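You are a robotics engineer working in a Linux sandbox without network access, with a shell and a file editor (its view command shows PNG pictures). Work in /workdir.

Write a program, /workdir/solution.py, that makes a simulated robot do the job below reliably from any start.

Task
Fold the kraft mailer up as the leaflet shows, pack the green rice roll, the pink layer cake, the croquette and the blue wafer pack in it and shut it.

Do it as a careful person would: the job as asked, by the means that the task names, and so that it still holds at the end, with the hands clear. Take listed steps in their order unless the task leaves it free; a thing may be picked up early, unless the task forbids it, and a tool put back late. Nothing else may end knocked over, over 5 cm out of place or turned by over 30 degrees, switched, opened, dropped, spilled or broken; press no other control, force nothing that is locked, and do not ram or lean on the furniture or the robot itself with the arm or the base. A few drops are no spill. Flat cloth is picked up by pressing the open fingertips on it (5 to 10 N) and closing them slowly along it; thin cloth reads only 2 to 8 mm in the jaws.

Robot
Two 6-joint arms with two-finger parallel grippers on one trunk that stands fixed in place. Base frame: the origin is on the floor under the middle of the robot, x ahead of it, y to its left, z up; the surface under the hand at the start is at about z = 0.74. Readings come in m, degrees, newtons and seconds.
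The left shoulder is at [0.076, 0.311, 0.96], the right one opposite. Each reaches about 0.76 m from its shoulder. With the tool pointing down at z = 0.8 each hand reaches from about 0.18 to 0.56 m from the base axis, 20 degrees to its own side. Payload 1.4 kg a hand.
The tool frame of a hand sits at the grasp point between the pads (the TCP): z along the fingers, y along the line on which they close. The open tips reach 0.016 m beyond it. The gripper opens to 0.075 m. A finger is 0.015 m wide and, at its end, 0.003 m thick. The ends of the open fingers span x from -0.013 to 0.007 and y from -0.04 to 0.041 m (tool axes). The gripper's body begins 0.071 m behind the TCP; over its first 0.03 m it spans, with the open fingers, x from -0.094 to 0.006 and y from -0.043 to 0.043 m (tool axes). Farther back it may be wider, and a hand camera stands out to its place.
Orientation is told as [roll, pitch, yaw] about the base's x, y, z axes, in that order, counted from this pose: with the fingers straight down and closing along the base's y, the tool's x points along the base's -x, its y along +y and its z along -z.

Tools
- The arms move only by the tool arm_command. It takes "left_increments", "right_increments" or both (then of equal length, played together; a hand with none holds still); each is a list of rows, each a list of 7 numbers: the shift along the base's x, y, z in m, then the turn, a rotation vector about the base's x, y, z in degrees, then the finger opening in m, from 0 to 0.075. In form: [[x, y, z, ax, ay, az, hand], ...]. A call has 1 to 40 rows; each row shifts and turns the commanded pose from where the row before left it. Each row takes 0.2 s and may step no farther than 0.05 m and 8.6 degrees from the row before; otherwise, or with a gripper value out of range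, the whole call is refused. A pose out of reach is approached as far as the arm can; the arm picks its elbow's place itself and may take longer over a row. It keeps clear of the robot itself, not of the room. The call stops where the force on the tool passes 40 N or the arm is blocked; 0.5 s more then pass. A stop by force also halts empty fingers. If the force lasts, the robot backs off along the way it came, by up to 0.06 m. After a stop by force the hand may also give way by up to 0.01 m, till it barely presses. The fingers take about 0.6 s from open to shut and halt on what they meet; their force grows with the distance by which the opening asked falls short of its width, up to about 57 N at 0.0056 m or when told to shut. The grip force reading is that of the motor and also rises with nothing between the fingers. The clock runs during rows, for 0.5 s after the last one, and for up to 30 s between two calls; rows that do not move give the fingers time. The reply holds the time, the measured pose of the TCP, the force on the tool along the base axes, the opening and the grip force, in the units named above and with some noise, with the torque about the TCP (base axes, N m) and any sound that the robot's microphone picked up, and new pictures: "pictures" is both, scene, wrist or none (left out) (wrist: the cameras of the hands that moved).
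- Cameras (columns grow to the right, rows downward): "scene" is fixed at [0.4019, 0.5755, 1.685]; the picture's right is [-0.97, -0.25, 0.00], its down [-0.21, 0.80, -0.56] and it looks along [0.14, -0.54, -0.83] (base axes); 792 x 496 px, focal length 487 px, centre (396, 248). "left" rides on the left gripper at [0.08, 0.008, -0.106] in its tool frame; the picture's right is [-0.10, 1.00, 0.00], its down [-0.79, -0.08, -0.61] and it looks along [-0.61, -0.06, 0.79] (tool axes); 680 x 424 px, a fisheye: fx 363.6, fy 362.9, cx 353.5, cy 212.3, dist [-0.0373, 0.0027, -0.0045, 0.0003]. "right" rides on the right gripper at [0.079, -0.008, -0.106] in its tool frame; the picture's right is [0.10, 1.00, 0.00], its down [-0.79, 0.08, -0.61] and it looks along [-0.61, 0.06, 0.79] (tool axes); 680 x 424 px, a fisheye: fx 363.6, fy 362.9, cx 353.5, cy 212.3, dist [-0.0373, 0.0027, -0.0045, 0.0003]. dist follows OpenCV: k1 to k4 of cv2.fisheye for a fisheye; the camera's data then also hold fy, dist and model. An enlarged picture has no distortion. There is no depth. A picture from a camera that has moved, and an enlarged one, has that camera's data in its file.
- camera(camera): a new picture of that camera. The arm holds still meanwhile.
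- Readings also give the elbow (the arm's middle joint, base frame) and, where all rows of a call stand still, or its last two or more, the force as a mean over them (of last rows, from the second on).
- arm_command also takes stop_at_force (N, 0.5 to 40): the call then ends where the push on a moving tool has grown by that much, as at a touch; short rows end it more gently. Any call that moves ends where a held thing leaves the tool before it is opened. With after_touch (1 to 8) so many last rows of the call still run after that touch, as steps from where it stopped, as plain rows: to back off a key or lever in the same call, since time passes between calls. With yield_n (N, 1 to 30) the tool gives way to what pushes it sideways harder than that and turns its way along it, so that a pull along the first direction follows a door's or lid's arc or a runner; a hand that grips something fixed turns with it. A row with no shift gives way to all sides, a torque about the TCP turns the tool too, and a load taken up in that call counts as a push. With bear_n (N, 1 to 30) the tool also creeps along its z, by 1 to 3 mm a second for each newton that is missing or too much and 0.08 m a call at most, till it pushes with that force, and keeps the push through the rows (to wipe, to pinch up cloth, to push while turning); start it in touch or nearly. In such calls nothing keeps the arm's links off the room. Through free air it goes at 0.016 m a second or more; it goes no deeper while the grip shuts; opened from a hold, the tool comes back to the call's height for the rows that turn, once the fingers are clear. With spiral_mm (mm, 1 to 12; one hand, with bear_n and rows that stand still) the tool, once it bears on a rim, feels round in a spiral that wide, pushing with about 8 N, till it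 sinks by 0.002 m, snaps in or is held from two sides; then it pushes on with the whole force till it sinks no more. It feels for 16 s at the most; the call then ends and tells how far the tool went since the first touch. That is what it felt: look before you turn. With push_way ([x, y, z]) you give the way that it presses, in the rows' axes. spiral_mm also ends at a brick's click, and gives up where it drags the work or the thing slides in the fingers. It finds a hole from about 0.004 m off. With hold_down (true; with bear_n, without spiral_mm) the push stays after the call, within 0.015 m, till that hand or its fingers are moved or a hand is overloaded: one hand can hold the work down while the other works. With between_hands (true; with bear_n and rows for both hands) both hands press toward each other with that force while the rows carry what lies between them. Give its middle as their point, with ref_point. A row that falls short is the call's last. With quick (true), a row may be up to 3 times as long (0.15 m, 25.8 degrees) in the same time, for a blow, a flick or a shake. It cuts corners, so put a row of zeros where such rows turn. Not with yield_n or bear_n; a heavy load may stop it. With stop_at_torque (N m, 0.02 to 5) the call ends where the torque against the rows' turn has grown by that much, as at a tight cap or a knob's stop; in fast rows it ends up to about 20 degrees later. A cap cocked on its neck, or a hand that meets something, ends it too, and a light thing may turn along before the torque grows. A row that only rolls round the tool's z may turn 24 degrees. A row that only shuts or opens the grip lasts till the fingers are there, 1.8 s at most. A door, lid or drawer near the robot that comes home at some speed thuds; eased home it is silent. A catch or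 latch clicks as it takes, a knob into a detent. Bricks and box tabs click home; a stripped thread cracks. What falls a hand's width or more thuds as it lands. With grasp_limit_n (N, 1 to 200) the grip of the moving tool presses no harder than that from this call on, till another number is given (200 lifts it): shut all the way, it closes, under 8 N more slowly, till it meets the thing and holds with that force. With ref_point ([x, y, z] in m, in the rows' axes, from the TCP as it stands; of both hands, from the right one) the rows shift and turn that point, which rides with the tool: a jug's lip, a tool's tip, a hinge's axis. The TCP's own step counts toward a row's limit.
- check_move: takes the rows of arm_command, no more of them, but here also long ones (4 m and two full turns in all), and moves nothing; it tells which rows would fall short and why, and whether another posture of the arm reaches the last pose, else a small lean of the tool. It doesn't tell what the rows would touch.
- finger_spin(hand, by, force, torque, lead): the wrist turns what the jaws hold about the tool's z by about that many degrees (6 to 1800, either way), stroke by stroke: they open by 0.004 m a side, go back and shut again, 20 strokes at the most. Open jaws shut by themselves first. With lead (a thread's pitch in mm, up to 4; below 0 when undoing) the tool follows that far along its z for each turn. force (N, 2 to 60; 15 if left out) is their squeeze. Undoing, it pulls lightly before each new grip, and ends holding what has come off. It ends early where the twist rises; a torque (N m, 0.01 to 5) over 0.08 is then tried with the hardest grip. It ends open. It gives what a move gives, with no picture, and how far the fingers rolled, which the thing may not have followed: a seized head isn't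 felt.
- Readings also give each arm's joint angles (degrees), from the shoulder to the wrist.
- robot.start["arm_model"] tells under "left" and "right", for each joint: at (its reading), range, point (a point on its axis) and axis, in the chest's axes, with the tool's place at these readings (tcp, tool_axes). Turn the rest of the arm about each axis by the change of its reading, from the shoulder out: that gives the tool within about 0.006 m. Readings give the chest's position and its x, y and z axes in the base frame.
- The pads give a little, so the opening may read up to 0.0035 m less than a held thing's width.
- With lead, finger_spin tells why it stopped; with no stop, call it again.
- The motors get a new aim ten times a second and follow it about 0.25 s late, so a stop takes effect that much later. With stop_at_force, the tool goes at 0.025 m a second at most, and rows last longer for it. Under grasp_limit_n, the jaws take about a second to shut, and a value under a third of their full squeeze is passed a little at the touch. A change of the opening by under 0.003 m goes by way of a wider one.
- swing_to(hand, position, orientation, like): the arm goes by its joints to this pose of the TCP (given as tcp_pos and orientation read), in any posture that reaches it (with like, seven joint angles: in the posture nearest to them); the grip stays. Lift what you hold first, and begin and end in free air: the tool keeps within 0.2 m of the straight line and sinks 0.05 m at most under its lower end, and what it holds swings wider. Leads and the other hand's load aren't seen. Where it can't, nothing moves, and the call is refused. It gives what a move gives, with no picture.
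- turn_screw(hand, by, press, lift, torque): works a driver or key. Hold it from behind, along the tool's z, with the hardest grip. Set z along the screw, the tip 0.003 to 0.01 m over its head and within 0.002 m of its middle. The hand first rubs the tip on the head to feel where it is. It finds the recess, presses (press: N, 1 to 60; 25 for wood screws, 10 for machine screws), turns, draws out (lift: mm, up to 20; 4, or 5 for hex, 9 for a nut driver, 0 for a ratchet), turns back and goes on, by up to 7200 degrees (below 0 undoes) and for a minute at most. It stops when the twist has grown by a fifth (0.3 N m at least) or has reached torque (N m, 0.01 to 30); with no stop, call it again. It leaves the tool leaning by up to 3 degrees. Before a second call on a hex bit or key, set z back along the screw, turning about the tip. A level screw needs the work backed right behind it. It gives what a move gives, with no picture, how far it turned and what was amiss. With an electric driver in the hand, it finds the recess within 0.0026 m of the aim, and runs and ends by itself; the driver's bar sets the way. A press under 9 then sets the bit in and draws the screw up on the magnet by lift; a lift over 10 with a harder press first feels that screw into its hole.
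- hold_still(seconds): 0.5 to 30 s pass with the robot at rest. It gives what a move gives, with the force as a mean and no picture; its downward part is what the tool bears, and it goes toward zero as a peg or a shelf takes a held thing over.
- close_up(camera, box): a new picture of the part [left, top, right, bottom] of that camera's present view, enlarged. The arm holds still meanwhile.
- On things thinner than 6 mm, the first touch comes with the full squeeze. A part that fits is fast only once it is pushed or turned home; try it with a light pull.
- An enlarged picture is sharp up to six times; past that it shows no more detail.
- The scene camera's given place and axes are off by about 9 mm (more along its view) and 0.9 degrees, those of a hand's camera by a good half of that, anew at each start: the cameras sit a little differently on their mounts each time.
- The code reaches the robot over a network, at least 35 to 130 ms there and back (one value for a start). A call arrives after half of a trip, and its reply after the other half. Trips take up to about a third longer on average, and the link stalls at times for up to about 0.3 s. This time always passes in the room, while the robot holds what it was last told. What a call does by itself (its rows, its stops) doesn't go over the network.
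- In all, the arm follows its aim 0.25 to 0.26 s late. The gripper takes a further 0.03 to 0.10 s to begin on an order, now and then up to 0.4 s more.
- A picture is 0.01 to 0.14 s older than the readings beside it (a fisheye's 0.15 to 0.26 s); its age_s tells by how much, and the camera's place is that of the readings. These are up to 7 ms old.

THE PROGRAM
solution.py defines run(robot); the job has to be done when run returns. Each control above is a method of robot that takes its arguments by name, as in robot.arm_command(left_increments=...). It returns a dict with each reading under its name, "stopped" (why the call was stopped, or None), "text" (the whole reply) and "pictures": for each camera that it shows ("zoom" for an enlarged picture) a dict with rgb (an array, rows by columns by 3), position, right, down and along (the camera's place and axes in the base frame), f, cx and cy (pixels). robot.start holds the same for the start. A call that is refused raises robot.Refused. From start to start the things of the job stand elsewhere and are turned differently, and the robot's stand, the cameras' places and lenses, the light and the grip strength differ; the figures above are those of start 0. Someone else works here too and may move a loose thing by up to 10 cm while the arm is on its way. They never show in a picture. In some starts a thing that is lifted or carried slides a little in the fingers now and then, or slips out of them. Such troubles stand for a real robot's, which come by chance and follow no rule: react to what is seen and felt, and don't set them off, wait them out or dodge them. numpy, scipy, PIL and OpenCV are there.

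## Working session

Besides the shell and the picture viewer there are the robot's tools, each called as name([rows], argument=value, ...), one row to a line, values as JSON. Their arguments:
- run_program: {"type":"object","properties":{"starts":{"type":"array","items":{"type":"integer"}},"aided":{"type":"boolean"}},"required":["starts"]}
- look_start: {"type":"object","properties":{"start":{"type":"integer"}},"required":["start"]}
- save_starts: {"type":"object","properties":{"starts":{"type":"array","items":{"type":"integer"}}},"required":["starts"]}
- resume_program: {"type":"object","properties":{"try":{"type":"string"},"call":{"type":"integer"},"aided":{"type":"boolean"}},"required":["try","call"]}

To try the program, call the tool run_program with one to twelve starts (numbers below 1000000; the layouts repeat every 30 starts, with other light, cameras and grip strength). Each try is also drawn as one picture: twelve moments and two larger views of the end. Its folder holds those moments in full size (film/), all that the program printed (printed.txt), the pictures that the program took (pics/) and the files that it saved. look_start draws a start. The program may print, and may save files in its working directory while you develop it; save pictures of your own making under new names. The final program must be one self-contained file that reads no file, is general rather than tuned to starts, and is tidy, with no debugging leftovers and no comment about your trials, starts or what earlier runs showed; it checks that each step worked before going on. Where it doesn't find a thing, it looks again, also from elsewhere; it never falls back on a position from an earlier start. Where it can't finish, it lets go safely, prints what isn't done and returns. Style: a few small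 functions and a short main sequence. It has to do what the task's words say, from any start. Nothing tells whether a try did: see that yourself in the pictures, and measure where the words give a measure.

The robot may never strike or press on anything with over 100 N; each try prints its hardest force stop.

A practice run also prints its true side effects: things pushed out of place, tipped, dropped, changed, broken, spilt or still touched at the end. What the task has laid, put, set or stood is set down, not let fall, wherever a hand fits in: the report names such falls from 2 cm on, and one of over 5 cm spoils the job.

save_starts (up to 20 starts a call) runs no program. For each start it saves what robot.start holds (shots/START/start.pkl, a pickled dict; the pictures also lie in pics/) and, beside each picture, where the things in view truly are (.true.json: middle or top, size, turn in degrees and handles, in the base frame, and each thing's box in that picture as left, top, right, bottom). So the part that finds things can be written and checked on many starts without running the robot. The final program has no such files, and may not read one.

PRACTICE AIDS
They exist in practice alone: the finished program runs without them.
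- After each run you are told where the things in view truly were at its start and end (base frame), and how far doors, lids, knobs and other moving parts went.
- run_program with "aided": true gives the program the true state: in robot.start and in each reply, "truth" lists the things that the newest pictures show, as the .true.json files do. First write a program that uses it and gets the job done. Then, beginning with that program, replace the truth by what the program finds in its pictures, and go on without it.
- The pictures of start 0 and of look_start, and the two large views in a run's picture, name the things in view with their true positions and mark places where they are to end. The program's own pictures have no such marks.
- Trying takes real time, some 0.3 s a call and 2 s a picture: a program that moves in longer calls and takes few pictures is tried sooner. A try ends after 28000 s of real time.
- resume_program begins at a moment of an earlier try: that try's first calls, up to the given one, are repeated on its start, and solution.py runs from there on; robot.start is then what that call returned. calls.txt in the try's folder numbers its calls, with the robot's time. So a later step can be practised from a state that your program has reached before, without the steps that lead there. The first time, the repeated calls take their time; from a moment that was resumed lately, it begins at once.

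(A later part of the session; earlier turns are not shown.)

run_program(starts=[16,21,22,23,26,29], aided=true)

```text
start 16: the program ran to its end; ended at 110 s after 72 calls; force stops 0; side effects: none; picture: runs/083_start16/film.png
truly, at the start (base frame, m): kraft mailer middle [0.461, 0.118, 0.741], turned -96.0 degrees; green rice roll middle [0.657, 0.424, 0.754], turned 68.0 degrees; kraft mailer inside top [0.465, 0.118, 0.742], turned -96.0 degrees; pink layer cake middle [0.585, 0.459, 0.754], turned 59.0 degrees; croquette middle [0.535, -0.36, 0.754], turned 32.0 degrees; blue wafer pack middle [0.49, -0.294, 0.753], turned 41.0 degrees; kraft mailer right front ear middle [0.362, 0.012, 0.741], turned to -0.0 degrees (shut 90.0, open 0.0); kraft mailer right inner wall middle [0.442, -0.07, 0.741], turned to 0.0 degrees (shut 90.0, open 0.0); kraft mailer right wall top middle [0.445, -0.038, 0.741], turned to 0.0 degrees (shut 90.0, open 0.0); kraft mailer right outer wall middle [0.449, -0.004, 0.741], turned to -0.0 degrees (shut 90.0, open 0.0); kraft mailer front wall middle [0.373, 0.127, 0.741], turned to 0.0 degrees (shut 90.0, open 0.0); kraft mailer right back ear middle [0.536, -0.005, 0.741], turned to 0.0 degrees (shut 90.0, open 0.0); kraft mailer back wall middle [0.549, 0.109, 0.741], turned to -0.0 degrees (shut 90.0, open 0.0); snack tray middle [0.512, -0.327, 0.745], turned 35.0 degrees; kraft mailer right lid wing middle [0.628, -0.006, 0.741], turned to 0.0 degrees (shut 90.0, open 0.0); kraft mailer left inner wall middle [0.479, 0.306, 0.741], turned to 0.0 degrees (shut 90.0, open 0.0)
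truly, at the end (base frame, m): kraft mailer middle [0.461, 0.118, 0.741], turned -96.0 degrees; green rice roll middle [0.398, 0.106, 0.752], turned -91.0 degrees; kraft mailer inside top [0.465, 0.118, 0.742], turned -96.0 degrees; pink layer cake middle [0.351, 0.097, 0.752], turned -90.0 degrees; croquette middle [0.355, -0.09, 0.75], turned 92.0 degrees; blue wafer pack middle [0.404, -0.088, 0.751], turned 91.0 degrees; kraft mailer right inner wall middle [0.443, -0.07, 0.741], turned to 0.0 degrees (shut 90.0, open 0.0); kraft mailer right wall top middle [0.446, -0.037, 0.741], turned to -0.0 degrees (shut 90.0, open 0.0); kraft mailer left front ear middle [0.385, 0.241, 0.741], turned to 0.0 degrees (shut 90.0, open 0.0); kraft mailer right front ear middle [0.363, 0.012, 0.741], turned to 0.0 degrees (shut 90.0, open 0.0); kraft mailer left inner wall middle [0.48, 0.306, 0.741], turned to -0.0 degrees (shut 90.0, open 0.0); kraft mailer right outer wall middle [0.449, -0.004, 0.741], turned to -0.0 degrees (shut 90.0, open 0.0); kraft mailer left wall top middle [0.476, 0.274, 0.741], turned to -0.0 degrees (shut 90.0, open 0.0); kraft mailer left outer wall middle [0.473, 0.24, 0.741], turned to 0.0 degrees (shut 90.0, open 0.0); kraft mailer right back ear middle [0.537, -0.005, 0.741], turned to 0.0 degrees (shut 90.0, open 0.0); snack tray middle [0.512, -0.327, 0.745], turned 35.0 degrees
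truly, parts that move: kraft mailer right front ear turns from 90 (shut) to 0 (open) degrees: -0 at the start, -0 to -0 on the way, 0 at the end; kraft mailer right inner wall turns from 90 (shut) to 0 (open) degrees: 0 at the start, 0 to 0 on the way, 0 at the end; kraft mailer right wall top turns from 90 (shut) to 0 (open) degrees: 0 at the start, 0 to 0 on the way, -0 at the end; kraft mailer right outer wall turns from 90 (shut) to 0 (open) degrees: -0 at the start, -0 to -0 on the way, -0 at the end; kraft mailer front wall turns from 90 (shut) to 0 (open) degrees: 0 at the start, 0 to 0 on the way, 0 at the end; kraft mailer right back ear turns from 90 (shut) to 0 (open) degrees: 0 at the start, 0 to 0 on the way, 0 at the end; kraft mailer back wall turns from 90 (shut) to 0 (open) degrees: -0 at the start, -0 to -0 on the way, -0 at the end; kraft mailer right lid wing turns from 90 (shut) to 0 (open) degrees: 0 at the start, 0 to 0 on the way, 0 at the end
DONE 4

start 21: the program ran to its end; ended at 144 s after 104 calls; force stops 0; side effects: none; picture: runs/083_start21/film.png
truly, at the start (base frame, m): kraft mailer middle [0.446, 0.03, 0.741], turned -120.0 degrees; green rice roll middle [0.52, 0.483, 0.754], turned 141.0 degrees; kraft mailer inside top [0.45, 0.028, 0.742], turned -120.0 degrees; pink layer cake middle [0.466, 0.424, 0.754], turned 132.0 degrees; croquette middle [0.7, -0.339, 0.754], turned 124.0 degrees; blue wafer pack middle [0.636, -0.387, 0.753], turned 133.0 degrees; kraft mailer left front ear middle [0.428, 0.174, 0.741], turned to -0.0 degrees (shut 90.0, open 0.0); kraft mailer front wall middle [0.369, 0.074, 0.741], turned to 0.0 degrees (shut 90.0, open 0.0); kraft mailer left outer wall middle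 [0.508, 0.137, 0.741], turned to -0.0 degrees (shut 90.0, open 0.0); kraft mailer left wall top middle [0.524, 0.166, 0.741], turned to 0.0 degrees (shut 90.0, open 0.0); kraft mailer left inner wall middle [0.541, 0.194, 0.741], turned to 0.0 degrees (shut 90.0, open 0.0); kraft mailer right front ear middle [0.313, -0.026, 0.741], turned to -0.0 degrees (shut 90.0, open 0.0); kraft mailer left back ear middle [0.579, 0.086, 0.741], turned to 0.0 degrees (shut 90.0, open 0.0); kraft mailer right outer wall middle [0.385, -0.076, 0.741], turned to -0.0 degrees (shut 90.0, open 0.0); kraft mailer back wall middle [0.523, -0.014, 0.741], turned to -0.0 degrees (shut 90.0, open 0.0); kraft mailer right wall top middle [0.368, -0.105, 0.741], turned to 0.0 degrees (shut 90.0, open 0.0)
truly, at the end (base frame, m): kraft mailer middle [0.446, 0.03, 0.741], turned -120.0 degrees; green rice roll middle [0.402, 0.097, 0.752], turned 91.0 degrees; kraft mailer inside top [0.45, 0.028, 0.742], turned -120.0 degrees; pink layer cake middle [0.349, 0.098, 0.752], turned 91.0 degrees; croquette middle [0.354, -0.089, 0.752], turned -89.0 degrees; blue wafer pack middle [0.408, -0.086, 0.751], turned -89.0 degrees; kraft mailer right inner wall middle [0.352, -0.134, 0.741], turned to -0.0 degrees (shut 90.0, open 0.0); kraft mailer right wall top middle [0.368, -0.105, 0.741], turned to 0.0 degrees (shut 90.0, open 0.0); kraft mailer left front ear middle [0.428, 0.174, 0.741], turned to 0.0 degrees (shut 90.0, open 0.0); kraft mailer right outer wall middle [0.385, -0.076, 0.741], turned to -0.0 degrees (shut 90.0, open 0.0); kraft mailer right back ear middle [0.464, -0.113, 0.741], turned to 0.0 degrees (shut 90.0, open 0.0); kraft mailer right lid wing middle [0.547, -0.152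, 0.741], turned to 0.0 degrees (shut 90.0, open 0.0); kraft mailer right front ear middle [0.313, -0.026, 0.741], turned to 0.0 degrees (shut 90.0, open 0.0); kraft mailer front wall middle [0.369, 0.075, 0.741], turned to 0.0 degrees (shut 90.0, open 0.0); kraft mailer left wall top middle [0.524, 0.166, 0.741], turned to -0.0 degrees (shut 90.0, open 0.0); kraft mailer left inner wall middle [0.541, 0.194, 0.741], turned to -0.0 degrees (shut 90.0, open 0.0)
truly, parts that move: kraft mailer left front ear turns from 90 (shut) to 0 (open) degrees: -0 at the start, -0 to -0 on the way, 0 at the end; kraft mailer front wall turns from 90 (shut) to 0 (open) degrees: 0 at the start, 0 to 0 on the way, 0 at the end; kraft mailer left outer wall turns from 90 (shut) to 0 (open) degrees: -0 at the start, -0 to -0 on the way, 0 at the end; kraft mailer left wall top turns from 90 (shut) to 0 (open) degrees: 0 at the start, 0 to 0 on the way, -0 at the end; kraft mailer left inner wall turns from 90 (shut) to 0 (open) degrees: 0 at the start, 0 to 0 on the way, -0 at the end; kraft mailer right front ear turns from 90 (shut) to 0 (open) degrees: -0 at the start, -0 to -0 on the way, 0 at the end; kraft mailer left back ear turns from 90 (shut) to 0 (open) degrees: 0 at the start, 0 to 0 on the way, 0 at the end; kraft mailer right outer wall turns from 90 (shut) to 0 (open) degrees: -0 at the start, -0 to -0 on the way, -0 at the end
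DONE 4

start 22: the program ran to its end; ended at 131 s after 86 calls; force stops 0; side effects: none; picture: runs/083_start22/film.png
truly, at the start (base frame, m): kraft mailer middle [0.468, 0.099, 0.741], turned -78.0 degrees; green rice roll middle [0.594, 0.393, 0.754], turned -104.0 degrees; kraft mailer inside top [0.472, 0.1, 0.742], turned -78.0 degrees; pink layer cake middle [0.67, 0.368, 0.754], turned -113.0 degrees; croquette middle [0.533, -0.3, 0.754], turned 156.0 degrees; blue wafer pack middle [0.504, -0.375, 0.753], turned 165.0 degrees; snack tray middle [0.519, -0.337, 0.745], turned 159.0 degrees; kraft mailer left inner wall middle [0.43, 0.285, 0.741], turned to 0.0 degrees (shut 90.0, open 0.0); kraft mailer left wall top middle [0.437, 0.253, 0.741], turned to 0.0 degrees (shut 90.0, open 0.0); kraft mailer left front ear middle [0.359, 0.195, 0.741], turned to -0.0 degrees (shut 90.0, open 0.0); kraft mailer left outer wall middle [0.444, 0.22, 0.741], turned to -0.0 degrees (shut 90.0, open 0.0)
truly, at the end (base frame, m): kraft mailer middle [0.468, 0.099, 0.741], turned -78.0 degrees; green rice roll middle [0.406, 0.1, 0.752], turned 90.0 degrees; kraft mailer inside top [0.472, 0.1, 0.742], turned -78.0 degrees; pink layer cake middle [0.357, 0.087, 0.752], turned 90.0 degrees; croquette middle [0.364, -0.096, 0.75], turned -89.0 degrees; blue wafer pack middle [0.413, -0.09, 0.749], turned -90.0 degrees; kraft mailer left inner wall middle [0.43, 0.285, 0.741], turned to -0.0 degrees (shut 90.0, open 0.0); kraft mailer right front ear middle [0.405, -0.031, 0.741], turned to 0.0 degrees (shut 90.0, open 0.0); kraft mailer left wall top middle [0.437, 0.253, 0.741], turned to -0.0 degrees (shut 90.0, open 0.0); kraft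 mailer right inner wall middle [0.506, -0.086, 0.741], turned to -0.0 degrees (shut 90.0, open 0.0); kraft mailer left front ear middle [0.359, 0.195, 0.741], turned to 0.0 degrees (shut 90.0, open 0.0); kraft mailer left outer wall middle [0.444, 0.22, 0.741], turned to 0.0 degrees (shut 90.0, open 0.0); kraft mailer right wall top middle [0.499, -0.054, 0.741], turned to -0.0 degrees (shut 90.0, open 0.0); kraft mailer right outer wall middle [0.493, -0.021, 0.741], turned to 0.0 degrees (shut 90.0, open 0.0); kraft mailer left back ear middle [0.531, 0.23, 0.741], turned to -0.0 degrees (shut 90.0, open 0.0); kraft mailer front wall middle [0.381, 0.082, 0.741], turned to 0.0 degrees (shut 90.0, open 0.0)
truly, parts that move: kraft mailer left inner wall turns from 90 (shut) to 0 (open) degrees: 0 at the start, 0 to 0 on the way, -0 at the end; kraft mailer left wall top turns from 90 (shut) to 0 (open) degrees: 0 at the start, 0 to 0 on the way, -0 at the end; kraft mailer left front ear turns from 90 (shut) to 0 (open) degrees: -0 at the start, -0 to -0 on the way, 0 at the end; kraft mailer left outer wall turns from 90 (shut) to 0 (open) degrees: -0 at the start, -0 to -0 on the way, 0 at the end; kraft mailer left back ear turns from 90 (shut) to 0 (open) degrees: 0 at the start, 0 to 0 on the way, -0 at the end; kraft mailer front wall turns from 90 (shut) to 0 (open) degrees: 0 at the start, 0 to 0 on the way, 0 at the end; kraft mailer right inner wall turns from 90 (shut) to 0 (open) degrees: 0 at the start, 0 to 0 on the way, -0 at the end; kraft mailer back wall turns from 90 (shut) to 0 (open) degrees: -0 at the start, -0 to -0 on the way, -0 at the end
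DONE 4

start 23: the program ran to its end; ended at 216 s after 148 calls; force stops 0; side effects: snack tray b was pushed out of place; picture: runs/083_start23/film.png
truly, at the start (base frame, m): kraft mailer middle [0.456, -0.045, 0.741], turned -70.0 degrees; green rice roll middle [0.478, 0.355, 0.754], turned 150.0 degrees; kraft mailer inside top [0.459, -0.044, 0.742], turned -70.0 degrees; pink layer cake middle [0.434, 0.289, 0.754], turned 141.0 degrees; croquette middle [0.673, -0.494, 0.754], turned -72.0 degrees; blue wafer pack middle [0.748, -0.465, 0.753], turned -63.0 degrees; kraft mailer left front ear middle [0.335, 0.034, 0.741], turned to -0.0 degrees (shut 90.0, open 0.0); kraft mailer left inner wall middle [0.392, 0.133, 0.741], turned to 0.0 degrees (shut 90.0, open 0.0); kraft mailer left wall top middle [0.403, 0.102, 0.741], turned to 0.0 degrees (shut 90.0, open 0.0); kraft mailer left outer wall middle [0.414, 0.071, 0.741], turned to -0.0 degrees (shut 90.0, open 0.0); kraft mailer left back ear middle [0.499, 0.093, 0.741], turned to 0.0 degrees (shut 90.0, open 0.0); kraft mailer front wall middle [0.372, -0.075, 0.741], turned to 0.0 degrees (shut 90.0, open 0.0); kraft mailer back wall middle [0.54, -0.015, 0.741], turned to -0.0 degrees (shut 90.0, open 0.0); snack tray middle [0.456, 0.322, 0.745], turned 146.0 degrees; kraft mailer left lid wing middle [0.588, 0.115, 0.741], turned to 0.0 degrees (shut 90.0, open 0.0); kraft mailer right front ear middle [0.412, -0.183, 0.741], turned to -0.0 degrees (shut 90.0, open 0.0)
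truly, at the end (base frame, m): kraft mailer middle [0.455, -0.045, 0.741], turned -70.0 degrees; green rice roll middle [0.403, 0.093, 0.752], turned 89.0 degrees; kraft mailer inside top [0.459, -0.044, 0.742], turned -70.0 degrees; pink layer cake middle [0.353, 0.09, 0.752], turned 89.0 degrees; croquette middle [0.586, -0.533, 0.754], turned -55.0 degrees; blue wafer pack middle [0.62, -0.523, 0.76], turned -58.0 degrees; kraft mailer left inner wall middle [0.392, 0.133, 0.741], turned to -0.0 degrees (shut 90.0, open 0.0); kraft mailer left wall top middle [0.403, 0.102, 0.741], turned to 0.0 degrees (shut 90.0, open 0.0); kraft mailer right front ear middle [0.411, -0.183, 0.741], turned to -0.0 degrees (shut 90.0, open 0.0); kraft mailer left outer wall middle [0.414, 0.071, 0.741], turned to -0.0 degrees (shut 90.0, open 0.0); snack tray middle [0.456, 0.323, 0.745], turned 146.0 degrees; kraft mailer left front ear middle [0.334, 0.034, 0.741], turned to -0.0 degrees (shut 90.0, open 0.0); kraft mailer right inner wall middle [0.518, -0.223, 0.741], turned to -0.0 degrees (shut 90.0, open 0.0); kraft mailer right wall top middle [0.507, -0.192, 0.741], turned to -0.0 degrees (shut 90.0, open 0.0); kraft mailer left back ear middle [0.499, 0.093, 0.741], turned to 0.0 degrees (shut 90.0, open 0.0); kraft mailer right outer wall middle [0.496, -0.161, 0.741], turned to 0.0 degrees (shut 90.0, open 0.0)
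truly, parts that move: kraft mailer left front ear turns from 90 (shut) to 0 (open) degrees: -0 at the start, -0 to -0 on the way, -0 at the end; kraft mailer left inner wall turns from 90 (shut) to 0 (open) degrees: 0 at the start, 0 to 0 on the way, -0 at the end; kraft mailer left wall top turns from 90 (shut) to 0 (open) degrees: 0 at the start, 0 to 0.1 on the way, 0 at the end; kraft mailer left outer wall turns from 90 (shut) to 0 (open) degrees: -0 at the start, -0 to -0 on the way, -0 at the end; kraft mailer left back ear turns from 90 (shut) to 0 (open) degrees: 0 at the start, 0 to 0 on the way, 0 at the end; kraft mailer front wall turns from 90 (shut) to 0 (open) degrees: 0 at the start, 0 to 0 on the way, 0 at the end; kraft mailer back wall turns from 90 (shut) to 0 (open) degrees: -0 at the start, -0 to -0 on the way, -0 at the end; kraft mailer left lid wing turns from 90 (shut) to 0 (open) degrees: 0 at the start, 0 to 0 on the way, 0 at the end
DONE 2

start 26: the program ran to its end; ended at 102 s after 69 calls; force stops 0; side effects: none; picture: runs/083_start26/film.png
truly, at the start (base frame, m): kraft mailer middle [0.52, -0.1, 0.741], turned 28.0 degrees; green rice roll middle [0.566, 0.286, 0.754], turned -3.0 degrees; kraft mailer inside top [0.518, -0.096, 0.742], turned 28.0 degrees; pink layer cake middle [0.576, 0.366, 0.754], turned -11.0 degrees; croquette middle [0.629, -0.435, 0.754], turned 90.0 degrees; blue wafer pack middle [0.549, -0.439, 0.753], turned 99.0 degrees; kraft mailer left inner wall middle [0.353, -0.189, 0.741], turned to 0.0 degrees (shut 90.0, open 0.0); kraft mailer left wall top middle [0.382, -0.173, 0.741], turned to 0.0 degrees (shut 90.0, open 0.0); kraft mailer left outer wall middle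 [0.411, -0.158, 0.741], turned to -0.0 degrees (shut 90.0, open 0.0); kraft mailer left front ear middle [0.459, -0.231, 0.741], turned to -0.0 degrees (shut 90.0, open 0.0); kraft mailer left back ear middle [0.377, -0.077, 0.741], turned to 0.0 degrees (shut 90.0, open 0.0); kraft mailer left lid wing middle [0.342, 0.007, 0.741], turned to 0.0 degrees (shut 90.0, open 0.0); kraft mailer front wall middle [0.562, -0.178, 0.741], turned to 0.0 degrees (shut 90.0, open 0.0); kraft mailer back wall middle [0.478, -0.021, 0.741], turned to -0.0 degrees (shut 90.0, open 0.0); kraft mailer lid middle [0.437, 0.056, 0.741], turned to 0.0 degrees (shut 90.0, open 0.0); snack tray middle [0.571, 0.326, 0.745], turned -7.0 degrees
truly, at the end (base frame, m): kraft mailer middle [0.52, -0.1, 0.741], turned 28.0 degrees; green rice roll middle [0.403, 0.097, 0.752], turned -92.0 degrees; kraft mailer inside top [0.518, -0.096, 0.742], turned 28.0 degrees; pink layer cake middle [0.354, 0.089, 0.752], turned -90.0 degrees; croquette middle [0.361, -0.093, 0.752], turned -90.0 degrees; blue wafer pack middle [0.407, -0.087, 0.751], turned 90.0 degrees; kraft mailer tuck flap middle [0.397, 0.131, 0.741], turned to 0.0 degrees (shut 90.0, open 0.0); kraft mailer lid middle [0.437, 0.056, 0.741], turned to 0.0 degrees (shut 90.0, open 0.0); kraft mailer left lid wing middle [0.342, 0.007, 0.741], turned to 0.1 degrees (shut 90.0, open 0.0); kraft mailer left front ear middle [0.459, -0.231, 0.741], turned to 0.0 degrees (shut 90.0, open 0.0); kraft mailer left inner wall middle [0.353, -0.189, 0.741], turned to 0.0 degrees (shut 90.0, open 0.0); kraft mailer left wall top middle [0.382, -0.173, 0.741], turned to -0.0 degrees (shut 90.0, open 0.0); kraft mailer right lid wing middle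 [0.531, 0.108, 0.741], turned to 0.0 degrees (shut 90.0, open 0.0); kraft mailer left outer wall middle [0.411, -0.158, 0.741], turned to -0.0 degrees (shut 90.0, open 0.0); kraft mailer back wall middle [0.478, -0.021, 0.741], turned to -0.0 degrees (shut 90.0, open 0.0); kraft mailer left back ear middle [0.377, -0.077, 0.741], turned to -0.0 degrees (shut 90.0, open 0.0)
truly, parts that move: kraft mailer left inner wall turns from 90 (shut) to 0 (open) degrees: 0 at the start, 0 to 0 on the way, 0 at the end; kraft mailer left wall top turns from 90 (shut) to 0 (open) degrees: 0 at the start, 0 to 0 on the way, -0 at the end; kraft mailer left outer wall turns from 90 (shut) to 0 (open) degrees: -0 at the start, -0 to -0 on the way, -0 at the end; kraft mailer left front ear turns from 90 (shut) to 0 (open) degrees: -0 at the start, -0 to -0 on the way, 0 at the end; kraft mailer left back ear turns from 90 (shut) to 0 (open) degrees: 0 at the start, -0.2 to 0 on the way, -0 at the end; kraft mailer left lid wing turns from 90 (shut) to 0 (open) degrees: 0 at the start, 0 to 0.1 on the way, 0.1 at the end; kraft mailer front wall turns from 90 (shut) to 0 (open) degrees: 0 at the start, 0 to 0 on the way, 0 at the end; kraft mailer back wall turns from 90 (shut) to 0 (open) degrees: -0 at the start, -0.2 to -0 on the way, -0 at the end
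DONE 4

start 29: the program ran to its end; ended at 148 s after 104 calls; force stops 0; side effects: none; picture: runs/083_start29/film.png
truly, at the start (base frame, m): kraft mailer middle [0.375, -0.038, 0.741], turned -103.0 degrees; green rice roll middle [0.408, 0.37, 0.754], turned 106.0 degrees; kraft mailer inside top [0.379, -0.039, 0.742], turned -103.0 degrees; pink layer cake middle [0.33, 0.353, 0.754], turned 97.0 degrees; croquette middle [0.596, -0.406, 0.754], turned -125.0 degrees; blue wafer pack middle [0.664, -0.449, 0.753], turned -116.0 degrees; kraft mailer left front ear middle [0.315, 0.093, 0.741], turned to -0.0 degrees (shut 90.0, open 0.0); kraft mailer left wall top middle [0.41, 0.114, 0.741], turned to 0.0 degrees (shut 90.0, open 0.0); kraft mailer left outer wall middle [0.402, 0.082, 0.741], turned to -0.0 degrees (shut 90.0, open 0.0); kraft mailer left inner wall middle [0.417, 0.146, 0.741], turned to 0.0 degrees (shut 90.0, open 0.0); kraft mailer front wall middle [0.289, -0.019, 0.741], turned to 0.0 degrees (shut 90.0, open 0.0); kraft mailer left back ear middle [0.486, 0.055, 0.741], turned to 0.0 degrees (shut 90.0, open 0.0); kraft mailer back wall middle [0.462, -0.058, 0.741], turned to -0.0 degrees (shut 90.0, open 0.0); snack tray middle [0.369, 0.361, 0.745], turned 102.0 degrees; kraft mailer right front ear middle [0.264, -0.131, 0.741], turned to -0.0 degrees (shut 90.0, open 0.0); kraft mailer right inner wall middle [0.333, -0.223, 0.741], turned to 0.0 degrees (shut 90.0, open 0.0)
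truly, at the end (base frame, m): kraft mailer middle [0.375, -0.038, 0.741], turned -103.0 degrees; green rice roll middle [0.405, 0.093, 0.752], turned 90.0 degrees; kraft mailer inside top [0.379, -0.039, 0.742], turned -103.0 degrees; pink layer cake middle [0.355, 0.095, 0.752], turned -90.0 degrees; croquette middle [0.358, -0.1, 0.752], turned -90.0 degrees; blue wafer pack middle [0.646, -0.448, 0.753], turned -116.0 degrees; kraft mailer right inner wall middle [0.333, -0.223, 0.741], turned to -0.0 degrees (shut 90.0, open 0.0); kraft mailer right wall top middle [0.34, -0.191, 0.741], turned to -0.0 degrees (shut 90.0, open 0.0); kraft mailer left inner wall middle [0.417, 0.146, 0.741], turned to -0.0 degrees (shut 90.0, open 0.0); kraft mailer left wall top middle [0.41, 0.114, 0.741], turned to 0.0 degrees (shut 90.0, open 0.0); kraft mailer right outer wall middle [0.348, -0.158, 0.741], turned to 0.0 degrees (shut 90.0, open 0.0); kraft mailer left front ear middle [0.315, 0.093, 0.741], turned to -0.0 degrees (shut 90.0, open 0.0); kraft mailer right back ear middle [0.435, -0.17, 0.741], turned to 0.0 degrees (shut 90.0, open 0.0); kraft mailer left outer wall middle [0.402, 0.082, 0.741], turned to -0.0 degrees (shut 90.0, open 0.0); snack tray middle [0.369, 0.361, 0.745], turned 102.0 degrees; kraft mailer right front ear middle [0.264, -0.131, 0.741], turned to 0.0 degrees (shut 90.0, open 0.0)
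truly, parts that move: kraft mailer left front ear turns from 90 (shut) to 0 (open) degrees: -0 at the start, -0 to -0 on the way, -0 at the end; kraft mailer left wall top turns from 90 (shut) to 0 (open) degrees: 0 at the start, 0 to 0 on the way, 0 at the end; kraft mailer left outer wall turns from 90 (shut) to 0 (open) degrees: -0 at the start, -0 to -0 on the way, -0 at the end; kraft mailer left inner wall turns from 90 (shut) to 0 (open) degrees: 0 at the start, 0 to 0 on the way, -0 at the end; kraft mailer front wall turns from 90 (shut) to 0 (open) degrees: 0 at the start, 0 to 0.1 on the way, 0.1 at the end; kraft mailer left back ear turns from 90 (shut) to 0 (open) degrees: 0 at the start, 0 to 0 on the way, 0 at the end; kraft mailer back wall turns from 90 (shut) to 0 (open) degrees: -0 at the start, -0 to -0 on the way, 0 at the end; kraft mailer right front ear turns from 90 (shut) to 0 (open) degrees: -0 at the start, -0 to -0 on the way, 0 at the end
DONE 3
```

```bash
cd /workdir; ls; wc -l src/*.py dev.py; ls runs | tail -12; cat solution.py
```

```text
__pycache__
chk.py
dev.py
hist.py
kin.py
lg.sh
lib.py
mont.py
ov.sh
pics
reach.py
rooms.py
rp.py
rr.py
runs
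shots
solution.py
src
start0
t1.py
t10.py
t11.py
t12.py
t13.py
t14.py
t15.py
t16.py
t17.py
t2.py
t3.py
t4.py
t5.py
t6.py
t7.py
t8.py
t9.py
tmp
tools.py
vis0.py
  138 src/a_geom.py
  138 src/b_card.py
  259 src/c_belief.py
  216 src/d_rig.py
   63 src/e_find.py
   61 src/f_flat.py
  276 src/g_walls.py
  176 src/h_sides.py
  225 src/i_pack.py
  132 src/j_lid.py
   48 src/k_main.py
  180 dev.py
 1912 total
080_start25
080_start29
080_start3
080_start8
081_start11
082_start11
083_start16
083_start21
083_start22
083_start23
083_start26
083_start29
import sys; sys.path.insert(0,'/workdir')
from dev import *
def run(robot): pickonly(robot)
```

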